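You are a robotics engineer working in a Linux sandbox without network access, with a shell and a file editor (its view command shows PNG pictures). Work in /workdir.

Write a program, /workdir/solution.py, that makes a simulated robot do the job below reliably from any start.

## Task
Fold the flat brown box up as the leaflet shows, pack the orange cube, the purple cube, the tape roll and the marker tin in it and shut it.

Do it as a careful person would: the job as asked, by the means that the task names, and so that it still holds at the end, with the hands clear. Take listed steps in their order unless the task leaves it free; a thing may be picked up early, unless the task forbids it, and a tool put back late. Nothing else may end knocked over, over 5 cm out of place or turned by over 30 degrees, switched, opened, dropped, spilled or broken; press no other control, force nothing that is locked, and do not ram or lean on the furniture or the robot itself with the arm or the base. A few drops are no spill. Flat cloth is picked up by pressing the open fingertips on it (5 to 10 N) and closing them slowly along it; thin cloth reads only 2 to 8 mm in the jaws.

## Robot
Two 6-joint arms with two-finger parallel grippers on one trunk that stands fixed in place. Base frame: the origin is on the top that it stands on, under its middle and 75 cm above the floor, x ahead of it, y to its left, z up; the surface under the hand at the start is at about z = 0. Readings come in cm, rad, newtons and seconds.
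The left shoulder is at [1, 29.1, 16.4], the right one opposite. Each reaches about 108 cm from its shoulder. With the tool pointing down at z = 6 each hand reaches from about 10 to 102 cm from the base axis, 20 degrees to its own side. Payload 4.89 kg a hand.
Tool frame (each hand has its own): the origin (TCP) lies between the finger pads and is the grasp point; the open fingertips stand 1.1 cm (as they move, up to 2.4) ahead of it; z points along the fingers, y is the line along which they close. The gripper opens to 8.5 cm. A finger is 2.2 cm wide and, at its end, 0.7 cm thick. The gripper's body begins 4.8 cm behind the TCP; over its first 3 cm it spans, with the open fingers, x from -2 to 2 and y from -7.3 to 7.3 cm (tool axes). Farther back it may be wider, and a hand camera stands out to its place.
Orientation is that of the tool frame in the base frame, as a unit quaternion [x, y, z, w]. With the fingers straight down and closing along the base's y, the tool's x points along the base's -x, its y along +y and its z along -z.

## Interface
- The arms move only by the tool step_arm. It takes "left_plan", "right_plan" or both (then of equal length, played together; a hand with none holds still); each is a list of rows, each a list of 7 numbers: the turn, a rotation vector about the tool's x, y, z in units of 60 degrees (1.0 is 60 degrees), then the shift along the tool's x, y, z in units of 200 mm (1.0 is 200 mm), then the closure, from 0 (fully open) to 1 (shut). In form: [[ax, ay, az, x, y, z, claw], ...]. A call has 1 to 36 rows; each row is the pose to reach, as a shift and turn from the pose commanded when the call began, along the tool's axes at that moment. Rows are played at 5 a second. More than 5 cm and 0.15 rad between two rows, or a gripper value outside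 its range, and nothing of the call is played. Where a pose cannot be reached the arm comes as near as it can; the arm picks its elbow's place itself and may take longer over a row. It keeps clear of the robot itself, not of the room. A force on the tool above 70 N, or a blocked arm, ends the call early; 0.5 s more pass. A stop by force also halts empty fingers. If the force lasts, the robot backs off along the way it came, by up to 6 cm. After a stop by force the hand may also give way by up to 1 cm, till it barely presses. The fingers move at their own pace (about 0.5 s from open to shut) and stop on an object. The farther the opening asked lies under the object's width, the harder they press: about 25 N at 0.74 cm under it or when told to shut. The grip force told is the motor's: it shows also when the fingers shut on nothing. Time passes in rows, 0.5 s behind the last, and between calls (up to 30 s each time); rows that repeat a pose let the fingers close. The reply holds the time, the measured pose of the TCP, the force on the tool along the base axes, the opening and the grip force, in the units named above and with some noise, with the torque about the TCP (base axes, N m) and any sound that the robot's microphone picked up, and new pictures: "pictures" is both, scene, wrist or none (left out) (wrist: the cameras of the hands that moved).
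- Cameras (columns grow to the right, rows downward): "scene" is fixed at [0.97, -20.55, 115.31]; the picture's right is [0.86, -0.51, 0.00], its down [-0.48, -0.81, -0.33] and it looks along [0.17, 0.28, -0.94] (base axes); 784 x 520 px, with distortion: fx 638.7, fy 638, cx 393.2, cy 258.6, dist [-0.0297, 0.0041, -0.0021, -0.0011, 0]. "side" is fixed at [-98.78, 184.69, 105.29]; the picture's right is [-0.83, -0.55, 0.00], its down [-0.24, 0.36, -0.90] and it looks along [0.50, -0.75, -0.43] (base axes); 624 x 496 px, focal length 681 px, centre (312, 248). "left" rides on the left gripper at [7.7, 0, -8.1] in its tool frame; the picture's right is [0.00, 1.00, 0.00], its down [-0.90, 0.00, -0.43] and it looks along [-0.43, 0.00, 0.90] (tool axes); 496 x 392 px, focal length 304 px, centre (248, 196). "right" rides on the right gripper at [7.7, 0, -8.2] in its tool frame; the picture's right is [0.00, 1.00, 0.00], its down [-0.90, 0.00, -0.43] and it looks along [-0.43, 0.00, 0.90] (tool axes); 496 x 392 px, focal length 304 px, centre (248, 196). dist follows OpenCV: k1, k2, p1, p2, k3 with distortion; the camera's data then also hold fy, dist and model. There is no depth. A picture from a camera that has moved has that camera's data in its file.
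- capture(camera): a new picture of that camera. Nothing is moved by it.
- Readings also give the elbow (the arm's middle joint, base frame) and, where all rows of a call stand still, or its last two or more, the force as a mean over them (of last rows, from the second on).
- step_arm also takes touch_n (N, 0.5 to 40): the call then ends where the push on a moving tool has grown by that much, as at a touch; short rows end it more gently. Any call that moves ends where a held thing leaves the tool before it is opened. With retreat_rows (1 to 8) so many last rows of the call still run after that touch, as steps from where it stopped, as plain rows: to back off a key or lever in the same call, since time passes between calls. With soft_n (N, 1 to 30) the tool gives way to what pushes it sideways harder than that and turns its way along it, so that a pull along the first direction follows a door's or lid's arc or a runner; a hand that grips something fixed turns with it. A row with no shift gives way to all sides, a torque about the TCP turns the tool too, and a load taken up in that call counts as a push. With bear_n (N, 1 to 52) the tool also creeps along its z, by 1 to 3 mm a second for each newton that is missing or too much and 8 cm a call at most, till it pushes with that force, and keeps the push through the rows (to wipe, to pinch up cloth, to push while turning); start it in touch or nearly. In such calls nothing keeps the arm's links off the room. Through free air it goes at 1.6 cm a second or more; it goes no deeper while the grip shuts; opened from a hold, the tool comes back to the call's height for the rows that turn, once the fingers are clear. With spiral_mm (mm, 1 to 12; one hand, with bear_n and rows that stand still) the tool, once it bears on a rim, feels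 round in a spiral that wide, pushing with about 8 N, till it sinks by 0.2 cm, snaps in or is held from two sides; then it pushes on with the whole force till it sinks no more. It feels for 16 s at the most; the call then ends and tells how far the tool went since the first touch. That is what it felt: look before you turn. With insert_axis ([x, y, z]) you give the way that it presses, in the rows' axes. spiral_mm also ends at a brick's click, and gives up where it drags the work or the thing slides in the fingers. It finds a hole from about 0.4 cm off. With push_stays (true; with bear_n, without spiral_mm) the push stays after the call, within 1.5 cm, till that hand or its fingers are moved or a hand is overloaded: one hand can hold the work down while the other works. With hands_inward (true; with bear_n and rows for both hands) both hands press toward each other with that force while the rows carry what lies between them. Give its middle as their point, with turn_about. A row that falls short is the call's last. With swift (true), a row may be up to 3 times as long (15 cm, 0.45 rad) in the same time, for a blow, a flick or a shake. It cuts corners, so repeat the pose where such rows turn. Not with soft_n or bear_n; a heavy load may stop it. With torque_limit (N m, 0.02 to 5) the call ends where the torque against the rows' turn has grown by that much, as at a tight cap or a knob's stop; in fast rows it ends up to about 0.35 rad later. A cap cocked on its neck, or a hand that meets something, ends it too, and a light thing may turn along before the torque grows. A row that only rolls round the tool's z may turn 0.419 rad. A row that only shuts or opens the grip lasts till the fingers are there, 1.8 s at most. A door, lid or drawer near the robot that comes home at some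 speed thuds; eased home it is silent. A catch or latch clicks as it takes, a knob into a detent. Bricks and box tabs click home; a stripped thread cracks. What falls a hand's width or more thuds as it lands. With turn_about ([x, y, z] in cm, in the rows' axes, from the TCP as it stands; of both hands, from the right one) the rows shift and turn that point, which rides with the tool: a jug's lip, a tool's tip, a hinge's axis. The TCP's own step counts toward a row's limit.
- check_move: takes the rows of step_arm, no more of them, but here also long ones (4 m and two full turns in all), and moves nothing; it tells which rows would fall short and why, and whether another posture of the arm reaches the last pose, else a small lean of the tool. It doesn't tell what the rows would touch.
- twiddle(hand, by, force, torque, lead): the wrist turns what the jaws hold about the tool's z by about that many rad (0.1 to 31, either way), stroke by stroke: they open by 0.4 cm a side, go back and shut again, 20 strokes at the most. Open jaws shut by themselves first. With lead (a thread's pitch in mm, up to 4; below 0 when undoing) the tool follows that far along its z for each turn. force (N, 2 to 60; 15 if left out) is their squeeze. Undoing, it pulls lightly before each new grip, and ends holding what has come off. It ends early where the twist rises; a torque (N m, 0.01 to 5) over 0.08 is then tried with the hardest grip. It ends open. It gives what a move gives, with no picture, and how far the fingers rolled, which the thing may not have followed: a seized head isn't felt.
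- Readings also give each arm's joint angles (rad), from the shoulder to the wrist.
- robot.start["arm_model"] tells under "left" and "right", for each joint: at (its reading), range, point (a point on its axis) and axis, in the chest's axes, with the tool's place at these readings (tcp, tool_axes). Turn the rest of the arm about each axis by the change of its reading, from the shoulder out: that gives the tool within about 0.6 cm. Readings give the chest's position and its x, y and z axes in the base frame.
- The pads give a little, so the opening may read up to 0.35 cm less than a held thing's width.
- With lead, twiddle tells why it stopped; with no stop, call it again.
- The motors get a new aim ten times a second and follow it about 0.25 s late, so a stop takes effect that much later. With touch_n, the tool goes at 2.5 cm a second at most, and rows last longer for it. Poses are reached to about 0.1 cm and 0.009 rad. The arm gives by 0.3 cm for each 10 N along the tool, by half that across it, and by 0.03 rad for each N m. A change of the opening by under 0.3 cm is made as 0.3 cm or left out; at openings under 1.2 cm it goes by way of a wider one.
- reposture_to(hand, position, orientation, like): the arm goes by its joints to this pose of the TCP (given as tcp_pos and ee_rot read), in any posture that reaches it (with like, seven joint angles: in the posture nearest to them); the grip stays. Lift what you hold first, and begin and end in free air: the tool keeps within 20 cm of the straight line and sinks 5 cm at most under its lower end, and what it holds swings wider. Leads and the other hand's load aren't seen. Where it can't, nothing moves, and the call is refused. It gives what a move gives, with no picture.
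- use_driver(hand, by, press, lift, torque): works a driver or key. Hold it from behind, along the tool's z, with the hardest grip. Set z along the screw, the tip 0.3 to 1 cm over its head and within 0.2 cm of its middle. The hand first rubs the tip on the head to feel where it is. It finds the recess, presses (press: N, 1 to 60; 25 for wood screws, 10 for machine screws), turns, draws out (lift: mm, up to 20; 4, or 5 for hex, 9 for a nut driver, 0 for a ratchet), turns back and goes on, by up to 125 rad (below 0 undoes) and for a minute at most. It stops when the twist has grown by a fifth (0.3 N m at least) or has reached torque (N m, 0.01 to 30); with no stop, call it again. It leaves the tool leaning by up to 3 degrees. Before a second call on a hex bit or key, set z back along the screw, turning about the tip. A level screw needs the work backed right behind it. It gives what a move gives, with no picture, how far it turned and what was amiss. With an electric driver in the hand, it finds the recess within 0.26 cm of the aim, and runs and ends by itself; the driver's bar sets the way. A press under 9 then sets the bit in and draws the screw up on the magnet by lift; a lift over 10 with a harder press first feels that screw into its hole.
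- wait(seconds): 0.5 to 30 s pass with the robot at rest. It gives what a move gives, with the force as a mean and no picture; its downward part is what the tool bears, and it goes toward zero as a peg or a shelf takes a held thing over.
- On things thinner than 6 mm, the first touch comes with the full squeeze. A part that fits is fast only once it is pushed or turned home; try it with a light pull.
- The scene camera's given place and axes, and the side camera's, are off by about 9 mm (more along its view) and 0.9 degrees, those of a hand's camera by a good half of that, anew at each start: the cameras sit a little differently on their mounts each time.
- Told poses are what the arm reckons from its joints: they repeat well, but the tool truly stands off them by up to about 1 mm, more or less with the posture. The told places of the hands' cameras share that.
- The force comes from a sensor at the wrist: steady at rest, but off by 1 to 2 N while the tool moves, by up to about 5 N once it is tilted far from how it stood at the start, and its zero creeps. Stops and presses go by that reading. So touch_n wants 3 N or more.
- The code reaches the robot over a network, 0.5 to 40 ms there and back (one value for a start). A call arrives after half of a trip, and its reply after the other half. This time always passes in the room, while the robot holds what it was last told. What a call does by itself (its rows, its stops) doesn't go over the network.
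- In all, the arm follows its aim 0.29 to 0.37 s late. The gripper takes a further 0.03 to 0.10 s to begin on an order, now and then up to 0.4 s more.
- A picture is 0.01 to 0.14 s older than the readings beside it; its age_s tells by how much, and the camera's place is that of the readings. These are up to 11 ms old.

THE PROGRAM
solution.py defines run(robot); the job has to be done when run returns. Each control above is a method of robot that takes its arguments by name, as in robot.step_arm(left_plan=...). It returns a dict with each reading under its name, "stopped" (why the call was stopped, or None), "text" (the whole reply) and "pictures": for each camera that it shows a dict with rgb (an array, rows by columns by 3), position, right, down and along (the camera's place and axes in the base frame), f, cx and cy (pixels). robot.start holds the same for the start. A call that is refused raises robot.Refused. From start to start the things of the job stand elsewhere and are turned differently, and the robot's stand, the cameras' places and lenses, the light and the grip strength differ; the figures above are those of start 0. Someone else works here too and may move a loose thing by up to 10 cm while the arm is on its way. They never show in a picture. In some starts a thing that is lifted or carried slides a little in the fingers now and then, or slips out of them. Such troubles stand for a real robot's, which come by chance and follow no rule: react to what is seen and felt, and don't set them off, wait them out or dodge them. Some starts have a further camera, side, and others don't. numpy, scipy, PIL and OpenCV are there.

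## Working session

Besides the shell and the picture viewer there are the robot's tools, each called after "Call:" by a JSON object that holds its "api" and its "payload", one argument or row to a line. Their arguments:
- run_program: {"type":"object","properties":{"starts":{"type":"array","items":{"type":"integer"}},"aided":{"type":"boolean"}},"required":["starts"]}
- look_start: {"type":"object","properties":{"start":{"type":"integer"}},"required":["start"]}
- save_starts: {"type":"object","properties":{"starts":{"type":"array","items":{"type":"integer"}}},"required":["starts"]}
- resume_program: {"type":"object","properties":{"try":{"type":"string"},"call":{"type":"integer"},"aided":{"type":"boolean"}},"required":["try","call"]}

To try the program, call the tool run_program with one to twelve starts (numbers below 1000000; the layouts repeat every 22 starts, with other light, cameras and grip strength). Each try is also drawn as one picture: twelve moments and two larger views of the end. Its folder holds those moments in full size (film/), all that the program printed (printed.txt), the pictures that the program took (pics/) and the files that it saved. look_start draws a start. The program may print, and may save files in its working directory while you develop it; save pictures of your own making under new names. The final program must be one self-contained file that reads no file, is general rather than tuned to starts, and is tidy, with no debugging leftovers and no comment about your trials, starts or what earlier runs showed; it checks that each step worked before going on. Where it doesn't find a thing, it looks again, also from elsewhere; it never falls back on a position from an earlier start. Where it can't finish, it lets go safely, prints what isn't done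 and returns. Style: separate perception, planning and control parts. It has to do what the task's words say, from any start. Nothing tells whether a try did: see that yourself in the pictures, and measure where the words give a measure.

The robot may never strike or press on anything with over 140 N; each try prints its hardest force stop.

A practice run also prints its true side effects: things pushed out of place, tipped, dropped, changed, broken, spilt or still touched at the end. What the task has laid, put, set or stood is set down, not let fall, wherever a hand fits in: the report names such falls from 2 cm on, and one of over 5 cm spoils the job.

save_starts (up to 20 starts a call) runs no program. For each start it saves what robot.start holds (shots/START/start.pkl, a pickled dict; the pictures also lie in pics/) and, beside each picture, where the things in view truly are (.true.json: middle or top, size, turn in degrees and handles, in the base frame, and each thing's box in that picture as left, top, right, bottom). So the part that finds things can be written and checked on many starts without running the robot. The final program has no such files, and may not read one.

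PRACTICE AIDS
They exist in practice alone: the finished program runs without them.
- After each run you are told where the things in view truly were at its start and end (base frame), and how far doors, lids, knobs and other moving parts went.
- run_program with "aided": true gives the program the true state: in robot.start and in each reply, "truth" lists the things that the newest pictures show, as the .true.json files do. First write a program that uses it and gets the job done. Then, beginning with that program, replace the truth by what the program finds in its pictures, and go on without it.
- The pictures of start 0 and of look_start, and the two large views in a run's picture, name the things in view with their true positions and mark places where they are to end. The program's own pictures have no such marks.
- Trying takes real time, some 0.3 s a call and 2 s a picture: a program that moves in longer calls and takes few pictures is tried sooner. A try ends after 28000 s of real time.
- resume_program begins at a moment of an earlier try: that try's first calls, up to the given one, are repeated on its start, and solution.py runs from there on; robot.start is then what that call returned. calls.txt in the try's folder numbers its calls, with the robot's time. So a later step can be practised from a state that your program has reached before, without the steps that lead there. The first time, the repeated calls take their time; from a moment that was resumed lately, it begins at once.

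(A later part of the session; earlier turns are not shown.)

```bash
cd /workdir; cat src/30_motion.py src/40_strokes.py
```

```text
# ======================================================================================
# Planning: free space
# ======================================================================================
@dataclass
class Scene:
    """What is known of the things on the table."""
    box: np.ndarray = None
    angles: dict = field(default_factory=lambda: dict.fromkeys(PANELS, 0.0))
    leaflet: np.ndarray = None
    tray: np.ndarray = None
    clutter: tuple = ()

    def furniture_distance(self, points):
        """Distance to the leaflet and to the tray with its goods."""
        blocks = list(self.clutter)
        if self.tray is not None:
            blocks += [(self.tray, np.array([*TRAY_SIZE / 2, TRAY_RIM])), (self.tray, np.array([*TRAY_SIZE / 2 - 2.0, 4.0]))]
        distance = blocks_distance(points, blocks)
        return distance if self.leaflet is None else np.minimum(distance, leaflet_distance(points, self.leaflet))

    def box_distance(self, points):
        """Distance to the raised panels of the box."""
        blocks = raised_blocks(self.angles).values() if self.box is not None else ()
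        return blocks_distance(points, [(self.box @ T, half) for T, half in blocks])


def own_clearance(hand, q, balls):
    """How far an arm is from its joints' ends (1 cm for 0.015 rad), from itself and from the post."""
    far, fore = GRIPPER | (PARTS == "wrist"), PARTS == "fore"
    room = np.minimum.reduce([
        np.minimum(q - JOINT_LOW, JOINT_HIGH - q).min(-1) / 0.015,
        ball_gaps(balls[..., far, :], RADII[far], balls[..., HEAVY, :], GUARD[HEAVY] + 0.8),
        ball_gaps(balls[..., GRIPPER, :], RADII[GRIPPER], balls[..., fore, :], RADII[fore] + 0.5),
        (rod_distance(balls[..., 6:, :], POST) - RADII[6:]).min(-1) - 0.5])
    return np.nan_to_num(room, nan=-99.0)


def clearance(scene, hand, q, claw, neighbour=None):
    """The least room around an arm at joint angles q. `neighbour` holds the other arm's balls."""
    balls = balls_of(hand, q, claw)
    moving = balls[..., 3:, :]
    solid = np.minimum.reduce([scene.box_distance(moving), scene.furniture_distance(moving), moving[..., 2] - CARD])
    room = np.minimum(own_clearance(hand, q, balls), (solid - RADII[3:]).min(-1))
    if neighbour is not None:
        room = np.minimum(room, ball_gaps(balls, GUARD, neighbour, GUARD))
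    return np.nan_to_num(room, nan=-99.0)


def joint_line(a, b, step=0.04):
    return np.linspace(a, b, int(np.abs(b - a).max() / step) + 2)


def find_route(room_at, start, goal, tries=400):
    """Joint-space corners of a free way from start to goal (two trees that grow toward each other).
    The way keeps 2.5 cm of room, less only near ends that have less. Returns None if there is none."""
    rng = np.random.default_rng(0)
    ends = np.array([start, goal])
    end_room = np.minimum(room_at(ends) - 0.25, 2.5)

    def free_part(a, b):
        line = joint_line(a, b)
        from_ends = np.linalg.norm(line[:, None] - ends, axis=-1)
        needed = np.minimum((end_room + 2.5 * from_ends).min(1), 2.5)
        blocked = np.flatnonzero(room_at(line) < needed)
        return (line, True) if len(blocked) == 0 else (line[:blocked[0]], False)

    if free_part(start, goal)[1]:
        return [start, goal]
    trees = [[[start]], [[goal]]]
    for k in range(tries):
        target = blend_joints(start, goal, rng.uniform()) + rng.normal(0, 0.25 + 0.5 * k / tries, 6) * [1, 1, 1, 1, 0.6, 2]
        joined = []
        for tree in trees:
            branch = min(tree, key=lambda way: np.linalg.norm(way[-1] - target))
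            line, whole = free_part(branch[-1], target)
            if len(line) > 2:
                tree.append(branch + [line[-1] if whole else line[-2]])
                target = tree[-1][-1]
            joined.append(tree[-1] if len(line) > 2 and (whole or not joined) else None)
        if all(way is not None for way in joined):
            way = joined[0] + joined[1][-2::-1]
            way = way if way[0] is start else way[::-1]
            for _ in range(30):
                dense = np.concatenate([joint_line(a, b, 0.15)[:-1] for a, b in zip(way, way[1:])] + [[goal]])
                i, j = np.sort(rng.integers(len(dense), size=2))
                if j > i + 1 and free_part(dense[i], dense[j])[1]:
                    way = [*dense[:i + 1], *dense[j:]]
            return way
        trees.reverse()
    return None


def blend_joints(a, b, share):
    return a + share * (b - a)


# ======================================================================================
# Planning: the strokes that fold the box, in the box's frame
# ======================================================================================
# A role is one hand's share in a stroke: alternative rows of key poses, each with its room toward
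# the box and its cost. A helper's `beside` names the worker's key poses that it has to keep clear of.
Role = namedtuple("Role", "poses claw rooms costs beside")
Variant = namedtuple("Variant", "offset work helps")
Stroke = namedtuple("Stroke", "name variants points tall footing")
Flap = namedtuple("Flap", "crease outward length offsets pin_backs")

SIGN = {"right": 1.0, "left": -1.0}
FLAPS = {"right side": Flap(9.4 * X, X, 5.0, (0, -5, 5), (16.0,)),
         "left side": Flap(-9.4 * X, -X, 5.0, (0, -5, 5), (16.0,)),
         "inner": Flap(-15.2 * Y, -Y, 5.15, (0,), (18.5, 22.0)),
         "flap": Flap(33.7 * Y, Y, 4.0, (0,), (27.0, 36.7))}
PEAKS = {"side": 152, "ear": 145, "inner": 115, "flap": 112, "wing": 158}  # card springs back by about 0.4
BACK_HELD = 64
LID_PANELS = ("lid", "flap", "right wing", "left wing")
WALL_CLAW = claw_for(3.4)
FINGER = 0.63  # from the tool's axis to the outer face of the shut fingers
RIM_Y, RIM_Z = -9.55, 5.3
FLOOR_PINS = [(0, -3, CARD), (0, -5.5, CARD)]
LID_GRIP = 15.85  # how far from its crease the fingertips hold the lid


def orientations(facings, leans=(), towards=(), cost=1.0):
    """Orientations with their costs."""
    tilts = [(0, 0)] + list(product(leans, towards))
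    return [(upright(facing, lean, toward), cost * lean / 20) for lean, toward in tilts for facing in facings]


PIN_TURNS = orientations(range(0, 360, 45), (12, 24), range(0, 360, 45), 0.5)


def make_role(rows, claw=1.0, beside=None, shapes=(), touching=()):
    """A role from pairs of key poses and cost. Those that would hit the box in one of `shapes` are left out."""
    poses, costs = np.array([poses for poses, _ in rows]), np.array([cost for _, cost in rows])
    blocks = [block for angles in shapes for name, block in raised_blocks(angles).items() if name not in touching]
    rooms = (blocks_distance(gripper_balls(poses, claw), blocks) - RADII[GRIPPER]).min((-1, -2)) + 1.2
    return Role(poses[rooms > 0], claw, rooms[rooms > 0], costs[rooms > 0], beside)


def tips_at(points, R, claw=1.0):
    return [at_tip(point, R, claw) for point in points]


def pin_role(points, shapes, beside, touching=(), turns=PIN_TURNS):
    """Pressing on the box with the shut fingers."""
    rows = [(tips_at([np.add(p, 7 * Z), p], R), cost) for p in points for R, cost in turns]
    return make_role(rows, 1.0, beside, shapes, touching)


def tall_blocks(shapes):
    return [(T, half) for angles in shapes for T, half in raised_blocks(angles).values() if T[2, 3] > 7.0]


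def make_stroke(name, variants, shapes, sway=(np.eye(4),), footing=((0, 0, 0),)):
    """`shapes` are the crease angles that the box goes through, `sway` the ways it may shift meanwhile,
    `footing` the points that need the table under them."""
    points = np.concatenate([apply(T, box_points(angles)) for angles in shapes for T in sway])
    return Stroke(name, variants, points, tall_blocks(shapes), np.array(footing, float))


def flap_point(flap, offset, out, z):
    """The place `out` beyond a flap's crease and `offset` along it."""
    return flap.crease + np.cross(Z, flap.outward) * offset + flap.outward * out + Z * z


def pressing_point(flap, offset, deg):
    """Where the shut fingertips hold a flap folded by this angle."""
    reach, (cos, sin, _) = flap.length - 1.0, heading(deg)
    return flap_point(flap, offset, reach * cos + CARD / 2 * sin + FINGER, reach * sin + CARD / 2 * (1 - cos))


def flap_stroke(name, angles):
    """Lifts a flat flap by its edge and folds it over. The inner wall then draws the front wall up."""
    flap, peak = FLAPS[name], PEAKS[name.split()[-1]]
    along = np.degrees(np.arctan2(*flap.outward[1::-1])) + np.array([90, -90])
    shapes = [{**angles, name: deg} for deg in (0, 15, 60, 100, peak)]
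    shapes += [{**angles, "front": deg} for deg in (15, 45, 90) if name == "inner"]
    variants = []
    for offset in flap.offsets:
        tips = [flap_point(flap, offset, flap.length + 1.5, z) for z in (8, 0)] + [pressing_point(flap, offset, peak)]
        tips += [(0, -11, 13), (0, -9.9, 8)] * (name == "inner")
        work = make_role([(tips_at(tips, R), cost + abs(offset) / 20) for R, cost in orientations(along, (10,), along, 2)])
        pins = [flap_point(flap, offset, -back, CARD) for back in flap.pin_backs]
        variants.append(Variant(offset, work, [pin_role(pins, shapes, range(len(tips)))]))
    return make_stroke(name, variants, shapes, footing=[flap_point(flap, at, flap.length + 2.5, 0) for at in flap.offsets])


def ear_signs(name):
    return SIGN[name.split()[0]], 1.0 if "back" in name else -1.0


def sweep_angles(normal, R, radius, start, peak, count):
    """The angles (rad) that shut fingers go through round an upright crease to push its flap to `peak`."""
    half = 1.1 * abs(normal @ R[:, 0]) + FINGER * abs(normal @ R[:, 1]) + CARD / 2
    return np.radians(np.linspace(start, peak - np.degrees(np.arcsin(half / radius)), count))


def ear_path(name, angles, R, count):
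    """The fingertips' way round an ear's crease, from outside the side wall."""
    (sx, sy), radius, peak = ear_signs(name), 4.6, PEAKS["ear"]
    crease_x = 9.4 + 3.0 * heading(angles[PANELS[name].parent])[0]
    sweep = sweep_angles(heading(peak) * [sx, sy, 0], R, radius, -35, peak, count)
    return np.column_stack([sx * (crease_x - radius * np.sin(sweep)), sy * (9.55 + radius * np.cos(sweep)),
                            np.full(count, 2.0)])


def ear_stroke(name, angles):
    sx, sy = ear_signs(name)
    shapes = [{**angles, name: deg} for deg in (0, 45, 90)]
    rows = []
    for R, cost in orientations(range(0, 360, 45), (8,), (90 * sy, 90 - 90 * sx), 3):
        tips = ear_path(name, angles, R, 3)
        rows.append((tips_at([tips[0] + 7 * Z, *tips], R), cost))
    pins = [(x * sx, y * sy, CARD) for x, y in [(-5, 0), (0, -5), (5, -5), (-5, -5)]]
    return make_stroke(name, [Variant(0, make_role(rows), [pin_role(pins, shapes, range(4))])], shapes)


def roll_stroke(angles):
    """Rolls the inner wall over the ears and pinches it, while the other hand presses its tabs home."""
    shapes = [angles, {**angles, "front": 90, "inner": 30}]
    variants = []
    for x in (5, -5):
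        tips = [(x, -19, 12), (x, -17, 7.5), (x, -6.8, 5.8), (x, RIM_Y, 2.0)]
        work = make_role([(tips_at(tips, R), cost) for R, cost in orientations((0, 180), (10,), (0, 180), 2)], 0.6)
        pin = pin_role([(-0.6 * x, 5, CARD), (-x, 3, CARD)], shapes, (0, 2, 3))
        press = pin_role([(-1.2 * x, RIM_Y, RIM_Z)], (), (3,), turns=orientations(range(0, 360, 45), (10,), (0, 180), 2))
        variants.append(Variant(x, work, [pin, press]))
    return make_stroke("roll", variants, shapes)


def riding_point(deg):
    """Where the leading fingertip bears on the lid's bent flap to swing the lid up to this angle."""
    along = np.interp(deg, [0, 28, 90], [34.35, 33.5, 33.25])
    return apply(panel_frame("lid", {"lid": deg}), [0, along, 2.0]) + 0.3 * Y


def riding_keys(start, R, x):
    """The key poses of a ride from a lid at rest at the angle `start`."""
    outside = riding_point(start) + 3.0 * np.roll(heading(start), 1)
    tips = [outside + 6 * Z, outside, riding_point((start + 90) / 2), riding_point(90)]
    return tips_at([tip + [x, 1.75, 0] for tip in tips], R)


def swing_stroke(angles):
    """Swings the lid up by its bent flap."""
    shapes = [{**angles, "lid": deg} for deg in (angles["lid"], 10, 45, 90)]
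    turns = orientations((0, 180), (10,), (0, 180), 2)
    work = make_role([(riding_keys(angles["lid"], R, 0), cost) for R, cost in turns], 0.7)
    return make_stroke("swing", [Variant(0, work, [pin_role(FLOOR_PINS, shapes, range(4))])], shapes)


def holding_pose(R, x, back):
    """The pose in which a hand that took the upright lid with orientation R holds the back wall at an angle.
    It leans against the lid's crease, which would otherwise give in place of the back wall's."""
    angles = {"back": back, "lid": 90 - back + np.interp(back, [0, 50, 82], [0, 2, 4])}
    tip = apply(panel_frame("lid", angles), [x, 15 + LID_GRIP, CARD])
    return at_tip(tip, turn(-X, np.interp(back, [30, 82], [0, 20])) @ R)


def wing_path(sign, R, count, grip):
    """The fingertips' way round a wing's crease while the upright lid is held at the height and depth of `grip`."""
    radius, peak = 3.3, PEAKS["wing"]
    sweep = sweep_angles(heading(90 - peak) * [sign, 1, 0], R, radius, -50, peak, count)
    return np.column_stack([sign * (8.85 + radius * np.cos(sweep)), grip[1] + 0.15 - radius * np.sin(sweep),
                            np.full(count, grip[2] - 1.8)])


def lid_stroke(angles, wings):
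    """Takes hold of the lid, stands the back wall up by it and holds it while the wings are folded."""
    shapes = [angles, {**angles, "back": 0, "lid": 90}]
    holding = {**angles, "back": BACK_HELD, "lid": 90 - BACK_HELD, "flap": 172}
    grip = apply(holding_pose(upright(0), 0, BACK_HELD), [0, 0, tip_ahead(1.0)])
    helps = [pin_role(FLOOR_PINS, shapes + [holding], (0, 3, 4, 5))]
    for wing in wings:
        sign = SIGN[wing.split()[0]]
        turns = orientations(range(0, 360, 45), (15, 25, 35), [270 + sign * deg for deg in (0, 45, 90)], 0.5)
        paths = [(wing_path(sign, R, 4, grip), R, cost) for R, cost in turns]
        helps.append(make_role([(tips_at([tips[0] + 6 * Z, *tips], R), cost) for tips, R, cost in paths],
                               1.0, (6,), [holding], (wing,)))
    variants = []
    for x in (0, -2, 2):
        rows = [(riding_keys(angles["back"] + angles["lid"], R, x) + [holding_pose(R, x, b) for b in (0, 82, BACK_HELD)],
                 cost + abs(x) / 5) for R, cost in orientations((0, 180), (10,), (0, 180), 0.6)]
        variants.append(Variant(x, make_role(rows, 0.7), helps))
    sway = [hinge(grip, Z, deg) for deg in (0, -7, 7)]
    return make_stroke("lid", variants, shapes + [{**holding, "back": 45, "lid": 20}], sway)


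def shutting_point(R, x, back, lid, reach=14.0):
    """Where the shut fingertips touch the lid's outside, `reach` from its crease."""
    frame = panel_frame("lid", {"back": back, "lid": lid})
    sides = R[:, :2].T @ -frame[:3, 2]
    corner = R[:, :2] @ (np.tanh(8 * sides) * [1.1, FINGER])
< truncated 28 characters >15.0 + reach, 0]) + corner


def shut_stroke(angles):
    shapes = [angles] + [{**angles, "back": back, "lid": lid} for back, lid in ((62, 33), (90, 55), (90, 90))]
    variants = []
    for x in (-2, 2):
        rows = []
        for facing, (lean, toward) in product((90, 270), [(12, 90), (20, 45), (20, 135), (22, 90)]):
            R = upright(facing, lean, toward)
            tips = [(x, 30, 24), (x, 30, 15)] + [shutting_point(R, x, *both) for both in ((62, 33), (90, 55), (90, 90))]
            rows.append((tips_at(tips, R), (lean - 12) / 20 + 0.5 * (facing == 270)))
        pin = pin_role([(-2.5 * x, RIM_Y, RIM_Z)], shapes[:3], (0, 2, 3), ("front", "rim", "inner", "right front ear", "left front ear"))
        variants.append(Variant(x, make_role(rows), [pin]))
    return make_stroke("shut", variants, shapes)


# ======================================================================================
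# Planning: which hand does what
# ======================================================================================
Plan = namedtuple("Plan", "score room stroke hand offset work helps")
AMPLE = 3.0  # more room than this is no gain


def arm_room(scene, hand, poses, claw, tall=()):
    """The room around an arm in these poses, and its balls. `tall` are blocks that its links must miss."""
    q = joints_for(hand, poses)
    balls = balls_of(hand, q, claw)
    room = np.minimum.reduce([own_clearance(hand, q, balls),
                              (scene.furniture_distance(balls[..., 3:, :]) - RADII[3:]).min(-1),
                              (blocks_distance(balls[..., ~GRIPPER, :], tall) - RADII[~GRIPPER]).min(-1)])
    return np.nan_to_num(room, nan=-99.0), balls


def role_options(scene, role, hand, tall, bound):
    """The rows of a role that score over `bound` with the box where it lies: numbers, rooms, the arm's balls."""
    poses = scene.box @ role.poses
    q = joints_for(hand, poses)
    with np.errstate(invalid="ignore"):
        smooth = np.abs(np.diff(q, axis=1)).max((1, 2), initial=0.0) < 2.5
    rows, rooms = np.flatnonzero(smooth), np.minimum(role.rooms, AMPLE)[smooth]
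    for key in np.roll(range(poses.shape[1]), -1):
        if len(rows):
            rooms = np.minimum(rooms, arm_room(scene, hand, poses[rows, key], role.claw, tall)[0])
            good = rooms - role.costs[rows] > bound
            rows, rooms = rows[good], rooms[good]
    order = np.argsort(role.costs[rows] - rooms, kind="stable")
    return rows[order], rooms[order], balls_of(hand, q[rows[order]], role.claw)


def plan_variant(scene, stroke, variant, hand, bound):
    tall, work, best = [(scene.box @ T, half) for T, half in stroke.tall], variant.work, None
    rows, rooms, balls = role_options(scene, work, hand, tall, bound)
    helpers = []
    for role in variant.helps if len(rows) else ():
        helpers.append((role, *role_options(scene, role, other(hand), tall, bound)))
        if not len(helpers[-1][1]):
            return None
    for row, room, keys in list(zip(rows, rooms, balls))[:6]:
        cost, helps, leeway = work.costs[row], [], 0.0
        for role, help_rows, help_rooms, help_balls in helpers:
            if room - cost <= bound:
                break
            apart = np.min([ball_gaps(help_balls, GUARD, keys[key], GUARD).min(1) for key in role.beside], 0)
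            both = np.minimum(apart, help_rooms)
            j = np.argmax(both - role.costs[help_rows] + 0.02 * np.minimum(apart, 8))
            room, leeway = min(room, both[j]), max(leeway, role.costs[help_rows[j]])
            helps.append(role.poses[help_rows[j]])
        if len(helps) == len(helpers) and room - cost - leeway > bound:
            best = Plan(room - cost - leeway, room, stroke, hand, variant.offset, work.poses[row], helps)
            bound = best.score
    return best


def plan_stroke(scene, stroke, bound=-3.0):
    """The best choice of hands and poses for a stroke with the box where it lies; None if none beats `bound`."""
    best, supported = None, apply(scene.box, stroke.footing)[:, 0].min() > TABLE_REAR
    for variant, hand in product(stroke.variants if supported else (), HANDS):
        best = plan_variant(scene, stroke, variant, hand, best.score if best else bound) or best
    return best


# ======================================================================================
# Planning: where the box has to lie, and how it gets there
# ======================================================================================
class Table:
    """The room around the box at every place of a lattice, and the cheapest ways there from where it lies."""
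    XS, YS, YAWS = np.arange(6.0, 47), np.arange(-32.0, 35), np.arange(-100.0, 101, 5)
    CELL, RIM = 0.5, 45.0

    def __init__(self, scene):
        xs, ys = (np.arange(a[0] - self.RIM, a[-1] + self.RIM, self.CELL) for a in (self.XS, self.YS))
        ground = np.stack([*np.meshgrid(xs, ys, indexing="ij"), np.full((len(xs), len(ys)), 0.5)], -1)
        self.scene, self.corner = scene, ground[0, 0, :2]
        self.flat_map = scene.furniture_distance(ground).astype(np.float32)
        self.raised_map = np.minimum(self.flat_map, rod_distance(ground, FOOTPRINTS)).astype(np.float32)
        self.points = box_points(scene.angles)

    def maps_for(self, points):
        """Pairs of distance map and points. Flat card slides under the robot's feet, raised card does not."""
        raised = points[:, 2] > 2 * CARD
        thinned = lambda part: np.unique((part[:, :2] / self.CELL).round(), axis=0) * self.CELL
        return (self.flat_map, thinned(points[~raised])), (self.raised_map, thinned(points[raised]))

    def room_at(self, places, points):
        rooms = []
        for distances, part in self.maps_for(points):
            cells = (apply_all(places, np.column_stack([part, 0 * part[:, 0]]))[..., :2] - self.corner) / self.CELL
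            rooms.append(ndimage.map_coordinates(distances, np.moveaxis(cells, -1, 0), order=1, mode="nearest")
                         .min(-1, initial=99.0))
        return np.minimum(*rooms)

    def room_all_over(self, points):
        rooms = np.full((len(self.XS), len(self.YS), len(self.YAWS)), 99.0, np.float32)
        for (distances, part), (k, yaw) in product(self.maps_for(points), enumerate(self.YAWS)):
            room = rooms[..., k].copy()
            for i, j in ((part @ turn(Z, yaw)[:2, :2].T + self.RIM) / self.CELL).round().astype(int):
                np.minimum(room, distances[i::2, j::2][:len(self.XS), :len(self.YS)], out=room)
            rooms[..., k] = room
        return rooms

    def place(self, node):
        return planar(self.XS[node[0]], self.YS[node[1]], self.YAWS[node[2]])

    def explore(self):
        """Finds the effort of sliding the box to each place. Narrow passages count many times over."""
        rooms, box = self.room_all_over(self.points), self.scene.box
        here = tuple(np.abs(axis - value).argmin() for axis, value in
                     zip((self.XS, self.YS, self.YAWS), (*box[:2, 3], yaw_of(box))))
        toll = np.where(rooms >= min(0.2, rooms[here] - 0.4), 1 + 3 * np.maximum(2 - rooms, 0) ** 2, np.inf)
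        number, links = np.arange(rooms.size).reshape(rooms.shape), []
        for step in list(product((1, 0, -1), repeat=3))[:13]:
            a, b = (tuple(slice(max(-s * way, 0), n - max(s * way, 0)) for s, n in zip(step, rooms.shape)) for way in (1, -1))
            length = np.linalg.norm(np.multiply(step, (1, 1, 1.3))) * (toll[a] + toll[b]) / 2
            free = np.isfinite(length)
            links.append((length[free], number[a][free], number[b][free]))
        lengths, starts, ends = map(np.concatenate, zip(*links))
        graph = sparse.csr_matrix((lengths, (starts, ends)), (rooms.size,) * 2)
        effort, self.before = dijkstra(graph, False, number[here], return_predecessors=True)
        self.effort = effort.reshape(rooms.shape)

    def best_place(self, stroke, samples=150):
        """The reachable place where a stroke has most room for little effort: its node and the plan there."""
        rooms, rng = self.room_all_over(stroke.points), np.random.default_rng(0)
        penalty = 0.5 * np.maximum(2.0 - rooms, 0) + 0.01 * self.effort + 0.1 * np.maximum(12 - self.XS, 0)[:, None, None]
        penalty[rooms < 0.3] = np.inf
        nodes = np.argwhere(np.isfinite(penalty))
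        nodes = nodes[rng.permutation(len(nodes))[:samples]]
        found, tried = [(-6.0, None, None)], set()

        def consider(node, bound):
            node = tuple(np.clip(node, 0, np.array(rooms.shape) - 1))
            if node not in tried and bound + penalty[node] < AMPLE:
                tried.add(node)
                plan = plan_stroke(replace(self.scene, box=self.place(node)), stroke, bound + penalty[node])
                if plan:
                    found.append((plan.score - penalty[node], node, plan))
                    found.sort(key=lambda entry: -entry[0])

        for node in sorted(map(tuple, nodes), key=lambda node: penalty[node]):
            consider(node, found[0][0] - 0.7 * (found[0][0] < 1.0))
        for spread in np.linspace(3.0, 0.7, samples if len(found) > 1 else 0):
            node = found[rng.integers(min(len(found) - 1, int(spread + 0.5)))][1]
            consider(node + rng.normal(0, spread, 3).round().astype(int), found[0][0] + 0.05)
        return found[0]

    def best_of(self, strokes):
        """The best place for the first of some strokes that has a good one, or else for any."""
        best = (-9.0, None, None)
        for stroke in strokes:
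            best = max(best, self.best_place(stroke), key=lambda entry: entry[0])
            if best[0] > 1.0:
                break
        if best[2] is None or best[2].room < 0.2:
            best = max([best, self.best_place(strokes[0], 700)], key=lambda entry: entry[0])
        if best[2] is None or best[2].room < 0:
            raise Failed(f"there is no place with room for the {strokes[0].name}")
        return best

    def way_to(self, node):
        """Places, about 1 cm apart, from where the box lies to a node, straight wherever that is no tighter."""
        numbers = [np.ravel_multi_index(node, self.effort.shape)]
        while self.before[numbers[-1]] >= 0:
            numbers.append(self.before[numbers[-1]])
        stops = [self.scene.box] + [self.place(np.unravel_index(n, self.effort.shape)) for n in numbers[-2::-1] or numbers]
        rooms, way, i = np.minimum(self.room_at(np.array(stops), self.points), 2.0), [stops[0]], 0
        while i < len(stops) - 1:
            for j in range(len(stops) - 1, i, -1):
                distance, angle = gap(stops[i], stops[j])
                line = np.array([blend(stops[i], stops[j], s) for s in np.linspace(0, 1, int(distance + 15 * angle) + 2)])
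                needed = np.interp(np.linspace(i, j, len(line)), range(len(rooms)), rooms) - 0.4
                if j == i + 1 or (self.room_at(line, self.points) >= needed).all():
                    way, i = way + list(line[1:]), j
                    break
        return np.array(way)


def sliding_role(angles):
    """The grips by which the box can be slid: a pinch on a standing wall, or open fingers on the flat blank."""
    walls = [((9.4 * s, y), 90) for side, s in SIGN.items() if angles[side + " side"] > 55 for y in (-4, 0, 4)]
    walls += [((x, RIM_Y), 0) for x in (-4, 0, 4) if angles["rim"] > 70]
    rows = [(tips_at([(*spot, 10), (*spot, 2.8)], R), cost) for spot, along in walls
            for R, cost in orientations((along, along + 180), (12, 24), (along, along + 180))]
    if rows:
        return make_role(rows, WALL_CLAW, None, [angles], [name for name in PANELS if name not in LID_PANELS])
    return make_role([(tips_at([(x, y, 7), (x, y, CARD)], R, 0.0), np.hypot(x, y - 7) / 8) for x in (-4, 0, 4)
                      for y in (-3, 2, 7, 12, 17) for R, _ in orientations(range(0, 360, 45))], 0.0)


def plan_slide(scene, way):
    """The hand and grip that take the box farthest along a way: the hand, its key poses, and how many places."""
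    role, tall, best = sliding_role(scene.angles), tall_blocks([scene.angles]), (-99.0, None, None, 0)
    for hand in HANDS:
        alive, rooms, last = np.arange(len(role.poses)), np.minimum(role.rooms, AMPLE), None
        for count, place in enumerate(way, 1):
            poses = place @ role.poses[alive]
            room = arm_room(scene, hand, poses, role.claw, [(place @ T, half) for T, half in tall])[0].min(1)
            roll = joints_for(hand, poses[:, 1])[:, 5]
            good = (room > 0.3) & (np.abs(roll - (roll if last is None else last)) < 1)
            alive, rooms, last = alive[good], np.minimum(rooms, room)[good], roll[good]
            if not len(alive):
                break
            scores = 0.25 * count + 2.0 * (count == len(way)) + rooms - role.costs[alive]
            if count > 1 and scores.max() > best[0]:
                best = (scores.max(), hand, role.poses[alive[scores.argmax()]], count)
    return best[1:] + (role.claw,)


# ======================================================================================
# Planning: where to look from
# ======================================================================================
CAMERA = np.array([7.7, 0, -8.1])
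SIGHT = unit([-0.26, 0, 0.97])  # the middle of what the fingers leave free of the picture


def hidden_by(eye, points, balls, radii):
    """Which points lie behind some ball as seen from each eye."""
    rays, offsets = points - eye[..., None, :], balls - eye[..., None, :]
    lengths = np.linalg.norm(rays, axis=-1)[..., None]
    along = rays @ np.swapaxes(offsets, -1, -2) / lengths
    aside = (offsets ** 2).sum(-1)[..., None, :] - along ** 2
    return ((aside < radii ** 2) & (along > 2.5) & (along < lengths)).any(-1)


def plan_views(scene, hand, q, claw, neighbour, points, distances):
    """Poses from which a hand's camera sees the points, best first, each with its merit."""
    turns = np.array([upright(facing, lean, facing + toward) for facing in range(0, 360, 30)
                      for lean, toward in ((0, 0), (15, 0), (18, 90), (18, 180), (18, 270))])
    middle = (points.min(0) + points.max(0)) / 2
    poses = np.array([pose(middle - R @ (CAMERA + distance * SIGHT), R) for R in turns for distance in distances])
    goals = joints_for(hand, poses)
    free = clearance(scene, hand, goals, claw, neighbour) > 2.0
    poses, goals = poses[free], goals[free]
    eyes = poses[:, :3, 3] + poses[:, :3, :3] @ CAMERA
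    rays = (points - eyes[:, None]) @ poses[:, :3, :3] @ turn(Y, -25.5)
    seen = (np.abs(rays[..., 0]) < 0.6 * rays[..., 2]) & (np.abs(rays[..., 1]) < 0.77 * rays[..., 2])
    seen &= ~hidden_by(eyes, points, balls_of(hand, goals, claw), RADII) & ~hidden_by(eyes, points, neighbour, RADII)
    merit = seen.mean(1) - 0.05 * np.linalg.norm(goals - q, axis=1) - 0.004 * np.linalg.norm(eyes - middle, axis=1)
    return [(merit[i], hand, poses[i]) for i in np.argsort(-merit)]
```

```bash
cd /workdir; cat src/50_control.py; cat dev/y_lib.py dev/z1.py
```

```text
# ======================================================================================
# Control
# ======================================================================================
class Arms:
    """Moves the hands by poses in the base frame and keeps track of what they were told."""
    MAX_ROWS = 36

    def __init__(self, robot):
        self.robot, self.reply = robot, robot.start
        self.aim = {hand: self.pose(hand) for hand in HANDS}
        self.claw = {hand: round(claw_for(self.width(hand)), 1) for hand in HANDS}
        self.pressing = {hand: 0.0 for hand in HANDS}
        self.carrying = {hand: False for hand in HANDS}

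    def pose(self, hand):
        return pose(self.reply[hand + "_tcp_pos"], Rotation.from_quat(self.reply[hand + "_ee_rot"]).as_matrix())

    def joints(self, hand):
        return np.delete(self.reply[hand + "_joint angles"], 2)

    def force(self, hand):
        return np.array(self.reply[hand + "_contact_force"])

    def width(self, hand):
        return self.reply[hand + "_grip_width"]

    def tip(self, hand):
        return apply(self.pose(hand), [0, 0, tip_ahead(self.claw[hand])])

    def balls(self, hand):
        return balls_of(hand, self.joints(hand), self.claw[hand])

    def squeeze(self, hand):
        return self.reply[hand + "_gripper_force"]

    def encode(self, hand, rows):
        moves = np.linalg.inv(self.aim[hand]) @ np.array([T for T, _ in rows])
        turns = Rotation.from_matrix(moves[:, :3, :3]).as_rotvec() / (np.pi / 3)
        return np.column_stack([turns, moves[:, :3, 3] / 20, [claw for _, claw in rows]]).tolist()

    def play(self, hand, rows, partner=(), **options):
        """Plays rows of (pose, claw), with as many `partner` rows for the other hand if they are given.
        Returns whether a touch that was asked for ended them."""
        hitches = 0
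        while rows:
            turned = [gap(self.aim[hand], T)[1] > 2.8 for T, _ in rows[:self.MAX_ROWS]] + [True]
            part = rows[:turned.index(True)]
            plans = {hand + "_plan": self.encode(hand, part)}
            if partner:
                plans[other(hand) + "_plan"] = self.encode(other(hand), partner[-len(rows):][:len(part)])
            self.reply = self.robot.step_arm(**plans, **options)
            stopped = self.reply["stopped"] or "out of reach" * ("out of reach" in self.reply["text"])
            row = re.search(r"row (\d+)", stopped)
            done = min(int(row[1]), len(part)) if row else len(part)
            self.aim[hand], self.claw[hand] = part[done - 1]
            if partner:
                self.aim[other(hand)] = partner[done - 1 - len(rows)][0]
            self.pressing[hand], rows = options.get("bear_n", 0.0), rows[done:]
            if not stopped:
                continue
            self.aim[hand], hitches = self.pose(hand), hitches + 1
            if "as much as was asked" in stopped or ("touch_n" in options and "passed its limit" in stopped):
                return True
            if "left the tool" not in stopped or self.carrying[hand] or hitches > 8:
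                raise Failed(f"the {hand} hand's move ended early ({stopped})")
            rows, partner = self.bridge(self.aim[hand], self.claw[hand], *part[done - 1], 2.0) + rows, ()
        return False

    @staticmethod
    def bridge(start, start_claw, goal, claw, step):
        """The rows of a straight line, at most `step` cm each."""
        distance, angle = gap(start, goal)
        count = int(max(distance / step, angle / min(0.13, 0.06 * step + 0.02))) + 1
        return [(blend(start, goal, k / count), float(start_claw + (claw - start_claw) * k / count))
                for k in range(1, count + 1)]

    def follow(self, hand, poses, claw=None, step=4.0, settle=0, **options):
        """Goes through poses in straight lines and stands for `settle` rows."""
        rows = [(self.aim[hand], self.claw[hand])]
        for target in zip(poses, np.broadcast_to(self.claw[hand] if claw is None else claw, len(poses))):
            rows += self.bridge(*rows[-1], *target, step)
        return self.play(hand, rows[1:] + rows[-1:] * settle, **options)

    def shift(self, hand, by, **options):
        return self.follow(hand, [shifted(self.aim[hand], by)], **options)

    def feel(self, hand, by, force=4.0, step=0.12):
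        """Moves slowly until the hand touches something; returns whether it did."""
        return self.shift(hand, by, step=step, touch_n=force)

    def grip(self, hand, claw):
        self.play(hand, [(self.aim[hand], claw)] * 3)

    def wait(self, seconds):
        self.reply = self.robot.wait(seconds=seconds)

    def press(self, hand, force):
        """Bears on what is under the fingertips and keeps doing so while the other hand works."""
        self.play(hand, [(self.aim[hand], self.claw[hand])] * 10, bear_n=force, push_stays=True)
        self.aim[hand] = self.pose(hand)

    def withdraw(self, hand, by):
        """Moves off from a contact, then takes the measured pose as the aim."""
        sunk = 0.035 * self.pressing[hand] * self.aim[hand][:3, 2]
        self.aim[hand] = shifted(self.aim[hand], sunk)
        self.shift(hand, np.asarray(by) - sunk, step=2.0)
        self.aim[hand] = self.pose(hand)

    def travel(self, scene, hand, goal, claw):
        """Takes a hand through free space to a pose, or to joint angles. Returns False if no way is free."""
        start, neighbour = self.joints(hand), self.balls(other(hand))
        end = goal if goal.ndim == 1 else joints_for(hand, goal)
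        claws = {self.claw[hand], claw}
        room_at = lambda q: np.min([clearance(scene, hand, q, c, neighbour) for c in claws], axis=0)
        way = find_route(room_at, start, end) if room_at(end) > 0 else None
        if way is None:
            return False
        dense = tcp_for(hand, np.concatenate([joint_line(a, b, 0.008) for a, b in zip(way, way[1:])]))
        self.aim[hand] = last = self.pose(hand)
        rows = []
        for k, T in enumerate(dense):
            distance, angle = gap(last, T)
            if distance > 3.0 or angle > 0.11 or k == len(dense) - 1:
                rows.append((T, claw))
                last = T
        self.play(hand, rows + rows[-1:])
        self.aim[hand] = self.pose(hand)
        return True


import pickle,time
np.set_printoptions(precision=2,suppress=True,linewidth=200)
NAMES={'front wall':'front','wall top':'rim','inner wall':'inner','back wall':'back','lid flap':'flap','right lid wing':'right wing','left lid wing':'left wing'}
def short(n): return n.replace('right ','R').replace('left ','L').replace('front ear','FE').replace('back ear','BE')
def absorb(sc,r,seen=None):
    for t in r.get('truth',[]):
        n=t['name']
        if n=='flat brown box':
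            sc.box=planar(*t['centre'][:2],t['yaw'])
            if seen is not None: seen['BOX']=(*t['centre'],t['yaw'],t['tilt'])
        elif n.startswith('flat brown') and 'now' in t:
            n=NAMES.get(n[15:],n[15:]); sc.angles[n]=t['now']
            if seen is not None: seen[short(n)]=t['now']
        elif n=='flat box leaflet': sc.leaflet=planar(*t['centre'][:2],t['yaw']+90)@pose([-LEAFLET_DEPTH/2,0,0])
        elif n=='goods tray': sc.tray=planar(*t['centre'][:2],t['yaw'])
class Truth:
    def __init__(s,robot,arms): s.r=robot; s.a=arms; s.last={}; s.log=[]
    def grab(s,sc,tag,cams,keep=True):
        seen={}
        for c in cams:
            r=s.r.capture(camera=c); before=dict(sc.angles); absorb(sc,r,seen); p=dict(r['pictures'][c])
            if keep: p['rgb']=cv2.imencode('.png',p['rgb'])[1]; s.log.append(dict(tag=tag,hand=c,pic=p,truth=r.get('truth'),box=sc.box,angles=dict(sc.angles),before=before,leaflet=sc.leaflet,tray=sc.tray,reply={k:v for k,v in r.items() if k not in('pictures','text','truth')},claw=dict(s.a.claw)))
        ch={k:v for k,v in seen.items() if (v!=s.last.get(k) if k=='BOX' else abs(v-s.last.get(k,0))>2.5)}; s.last.update(ch)
        return ' '.join(f'{k}={v}' for k,v in sorted(ch.items()))
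    def save(s): pickle.dump(s.log,open('log.pkl','wb'))
    def check(s,sc,tag='',h=None):
        box=sc.box; t=s.grab(replace(sc,angles=dict(sc.angles)),tag,HANDS)
        print('  ',tag,apply(np.linalg.inv(box),s.a.tip(h)).round(1),'F',(box[:3,:3].T@s.a.force(h)).round(1),'w',s.a.width(h),t)
    def find_box(s,sc,hands,panels=()): t=s.grab(sc,'look '+' '.join(panels),hands); t and print('   look',t)
    def confirm_box(s,sc,hands):
        old=sc.box; t=s.grab(sc,'confirm',hands); t and print('   confirm',t); return gap(old,sc.box)[0]<1
def lab(robot,angles={},leaflet=None,box=None,tray=None,B=None):
    a=Arms(robot); sc=Scene(); sc.angles.update(angles)
    if leaflet: sc.leaflet=planar(*leaflet[:2],leaflet[2]+90)@pose([-LEAFLET_DEPTH/2,0,0])
    if box: sc.box=planar(*box)
    if tray: sc.tray=planar(*tray)
    absorb(sc,robot.start); E=Truth(robot,a); E.last={short(k):v for k,v in angles.items()}
    if B is None: B=sc.box[1,3]<0
    dx=5*(not B); dy=45*(not B)
    sc.clutter=((planar(48.1+dx,10.1+dy,0),np.array([4.5,4.5,8])),(planar(28.3+dx,43.3+dy,-4),np.array([12,9,3.])),(planar(43.6+dx,-83.6+dy,142),np.array([4.5,7,9.])),(planar(77+dx,-39.8+dy,0),np.array([15,19,9.])))
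    return Folder(a,sc,E),a,sc,E
def job(F):
    sc=F.scene; A=sc.angles
    def until(todo,make,do,claw=1.0):
        for k in range(8):
            if not todo(): return
            do(F.take_up(lambda a:make(a,todo()),claw)); F.eyes.save()
        raise Failed('gave up')
    def side(p): F.fold_flap(p,6); A[p.stroke.name]=84; F.inspect(p.stroke.name)
    until(lambda:[n for n in ('right side','left side') if A[n]<70],lambda a,t:[flap_stroke(n,a) for n in t],side)
    def ear(p): F.fold_ear(p); A[p.stroke.name]=84; F.inspect(p.stroke.name)
    until(lambda:[n for n in PANELS if 'ear' in n and A[n]<70],lambda a,t:[ear_stroke(n,a) for n in t],ear)
    def inner(p): F.fold_flap(p,.5); F.pull_up_front(p); A.update(front=47,inner=23); F.inspect('inner')
    until(lambda:A['front']<30,lambda a,t:[flap_stroke('inner',a)],inner)
    def roll(p): F.roll_inner(p); F.inspect('inner')
    until(lambda:A['rim']<80,lambda a,t:[roll_stroke(a)],roll)
    def flap(p): F.fold_flap(p,3); A['flap']=62; F.inspect('flap')
    until(lambda:A['flap']<40,lambda a,t:[flap_stroke('flap',a)],flap)
    def swing(p): F.swing_lid(p); A['lid']=48; F.inspect('flap')
    until(lambda:A['lid']+A['back']<30,lambda a,t:[swing_stroke(a)],swing,claw_for(2.8))
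    wings=lambda:[n for n in ('right wing','left wing') if A[n]<70]
    def lid(p):
        t=wings(); F.raise_back(p)
        for n,k in zip(t,p.helps[1:]): F.fold_wing(p.hand,k,n)
        F.let_go_of_lid(p); F.inspect('lid')
    until(wings,lambda a,t:[lid_stroke(a,t)],lid,claw_for(2.8))
    def shut(p): F.shut(p); A.update(back=90,lid=90); F.inspect()
    until(lambda:A['lid']<80,lambda a,t:[shut_stroke(a)],shut)
def run(robot):
    F,a,sc,E=lab(robot); t0=time.time()
    try:
        for h in HANDS: a.shift(h,(44-a.pose(h)[2,3])*Z)
        for h,s in (('left',1),('right',-1)):
            for x,y,f,l,t in ((30,25,0,0,0),(38,30,180,10,180),(28,48,90,0,0),(24,22,270,0,0)):
                if a.travel(sc,h,pose((x,y*s,42),upright(f*s,l,t)),0.0): E.grab(sc,'survey',[h])
                else: print('no survey',h,x,y)
        F.inspect(); job(F)
    finally: E.save(); print('real',time.time()-t0)
```

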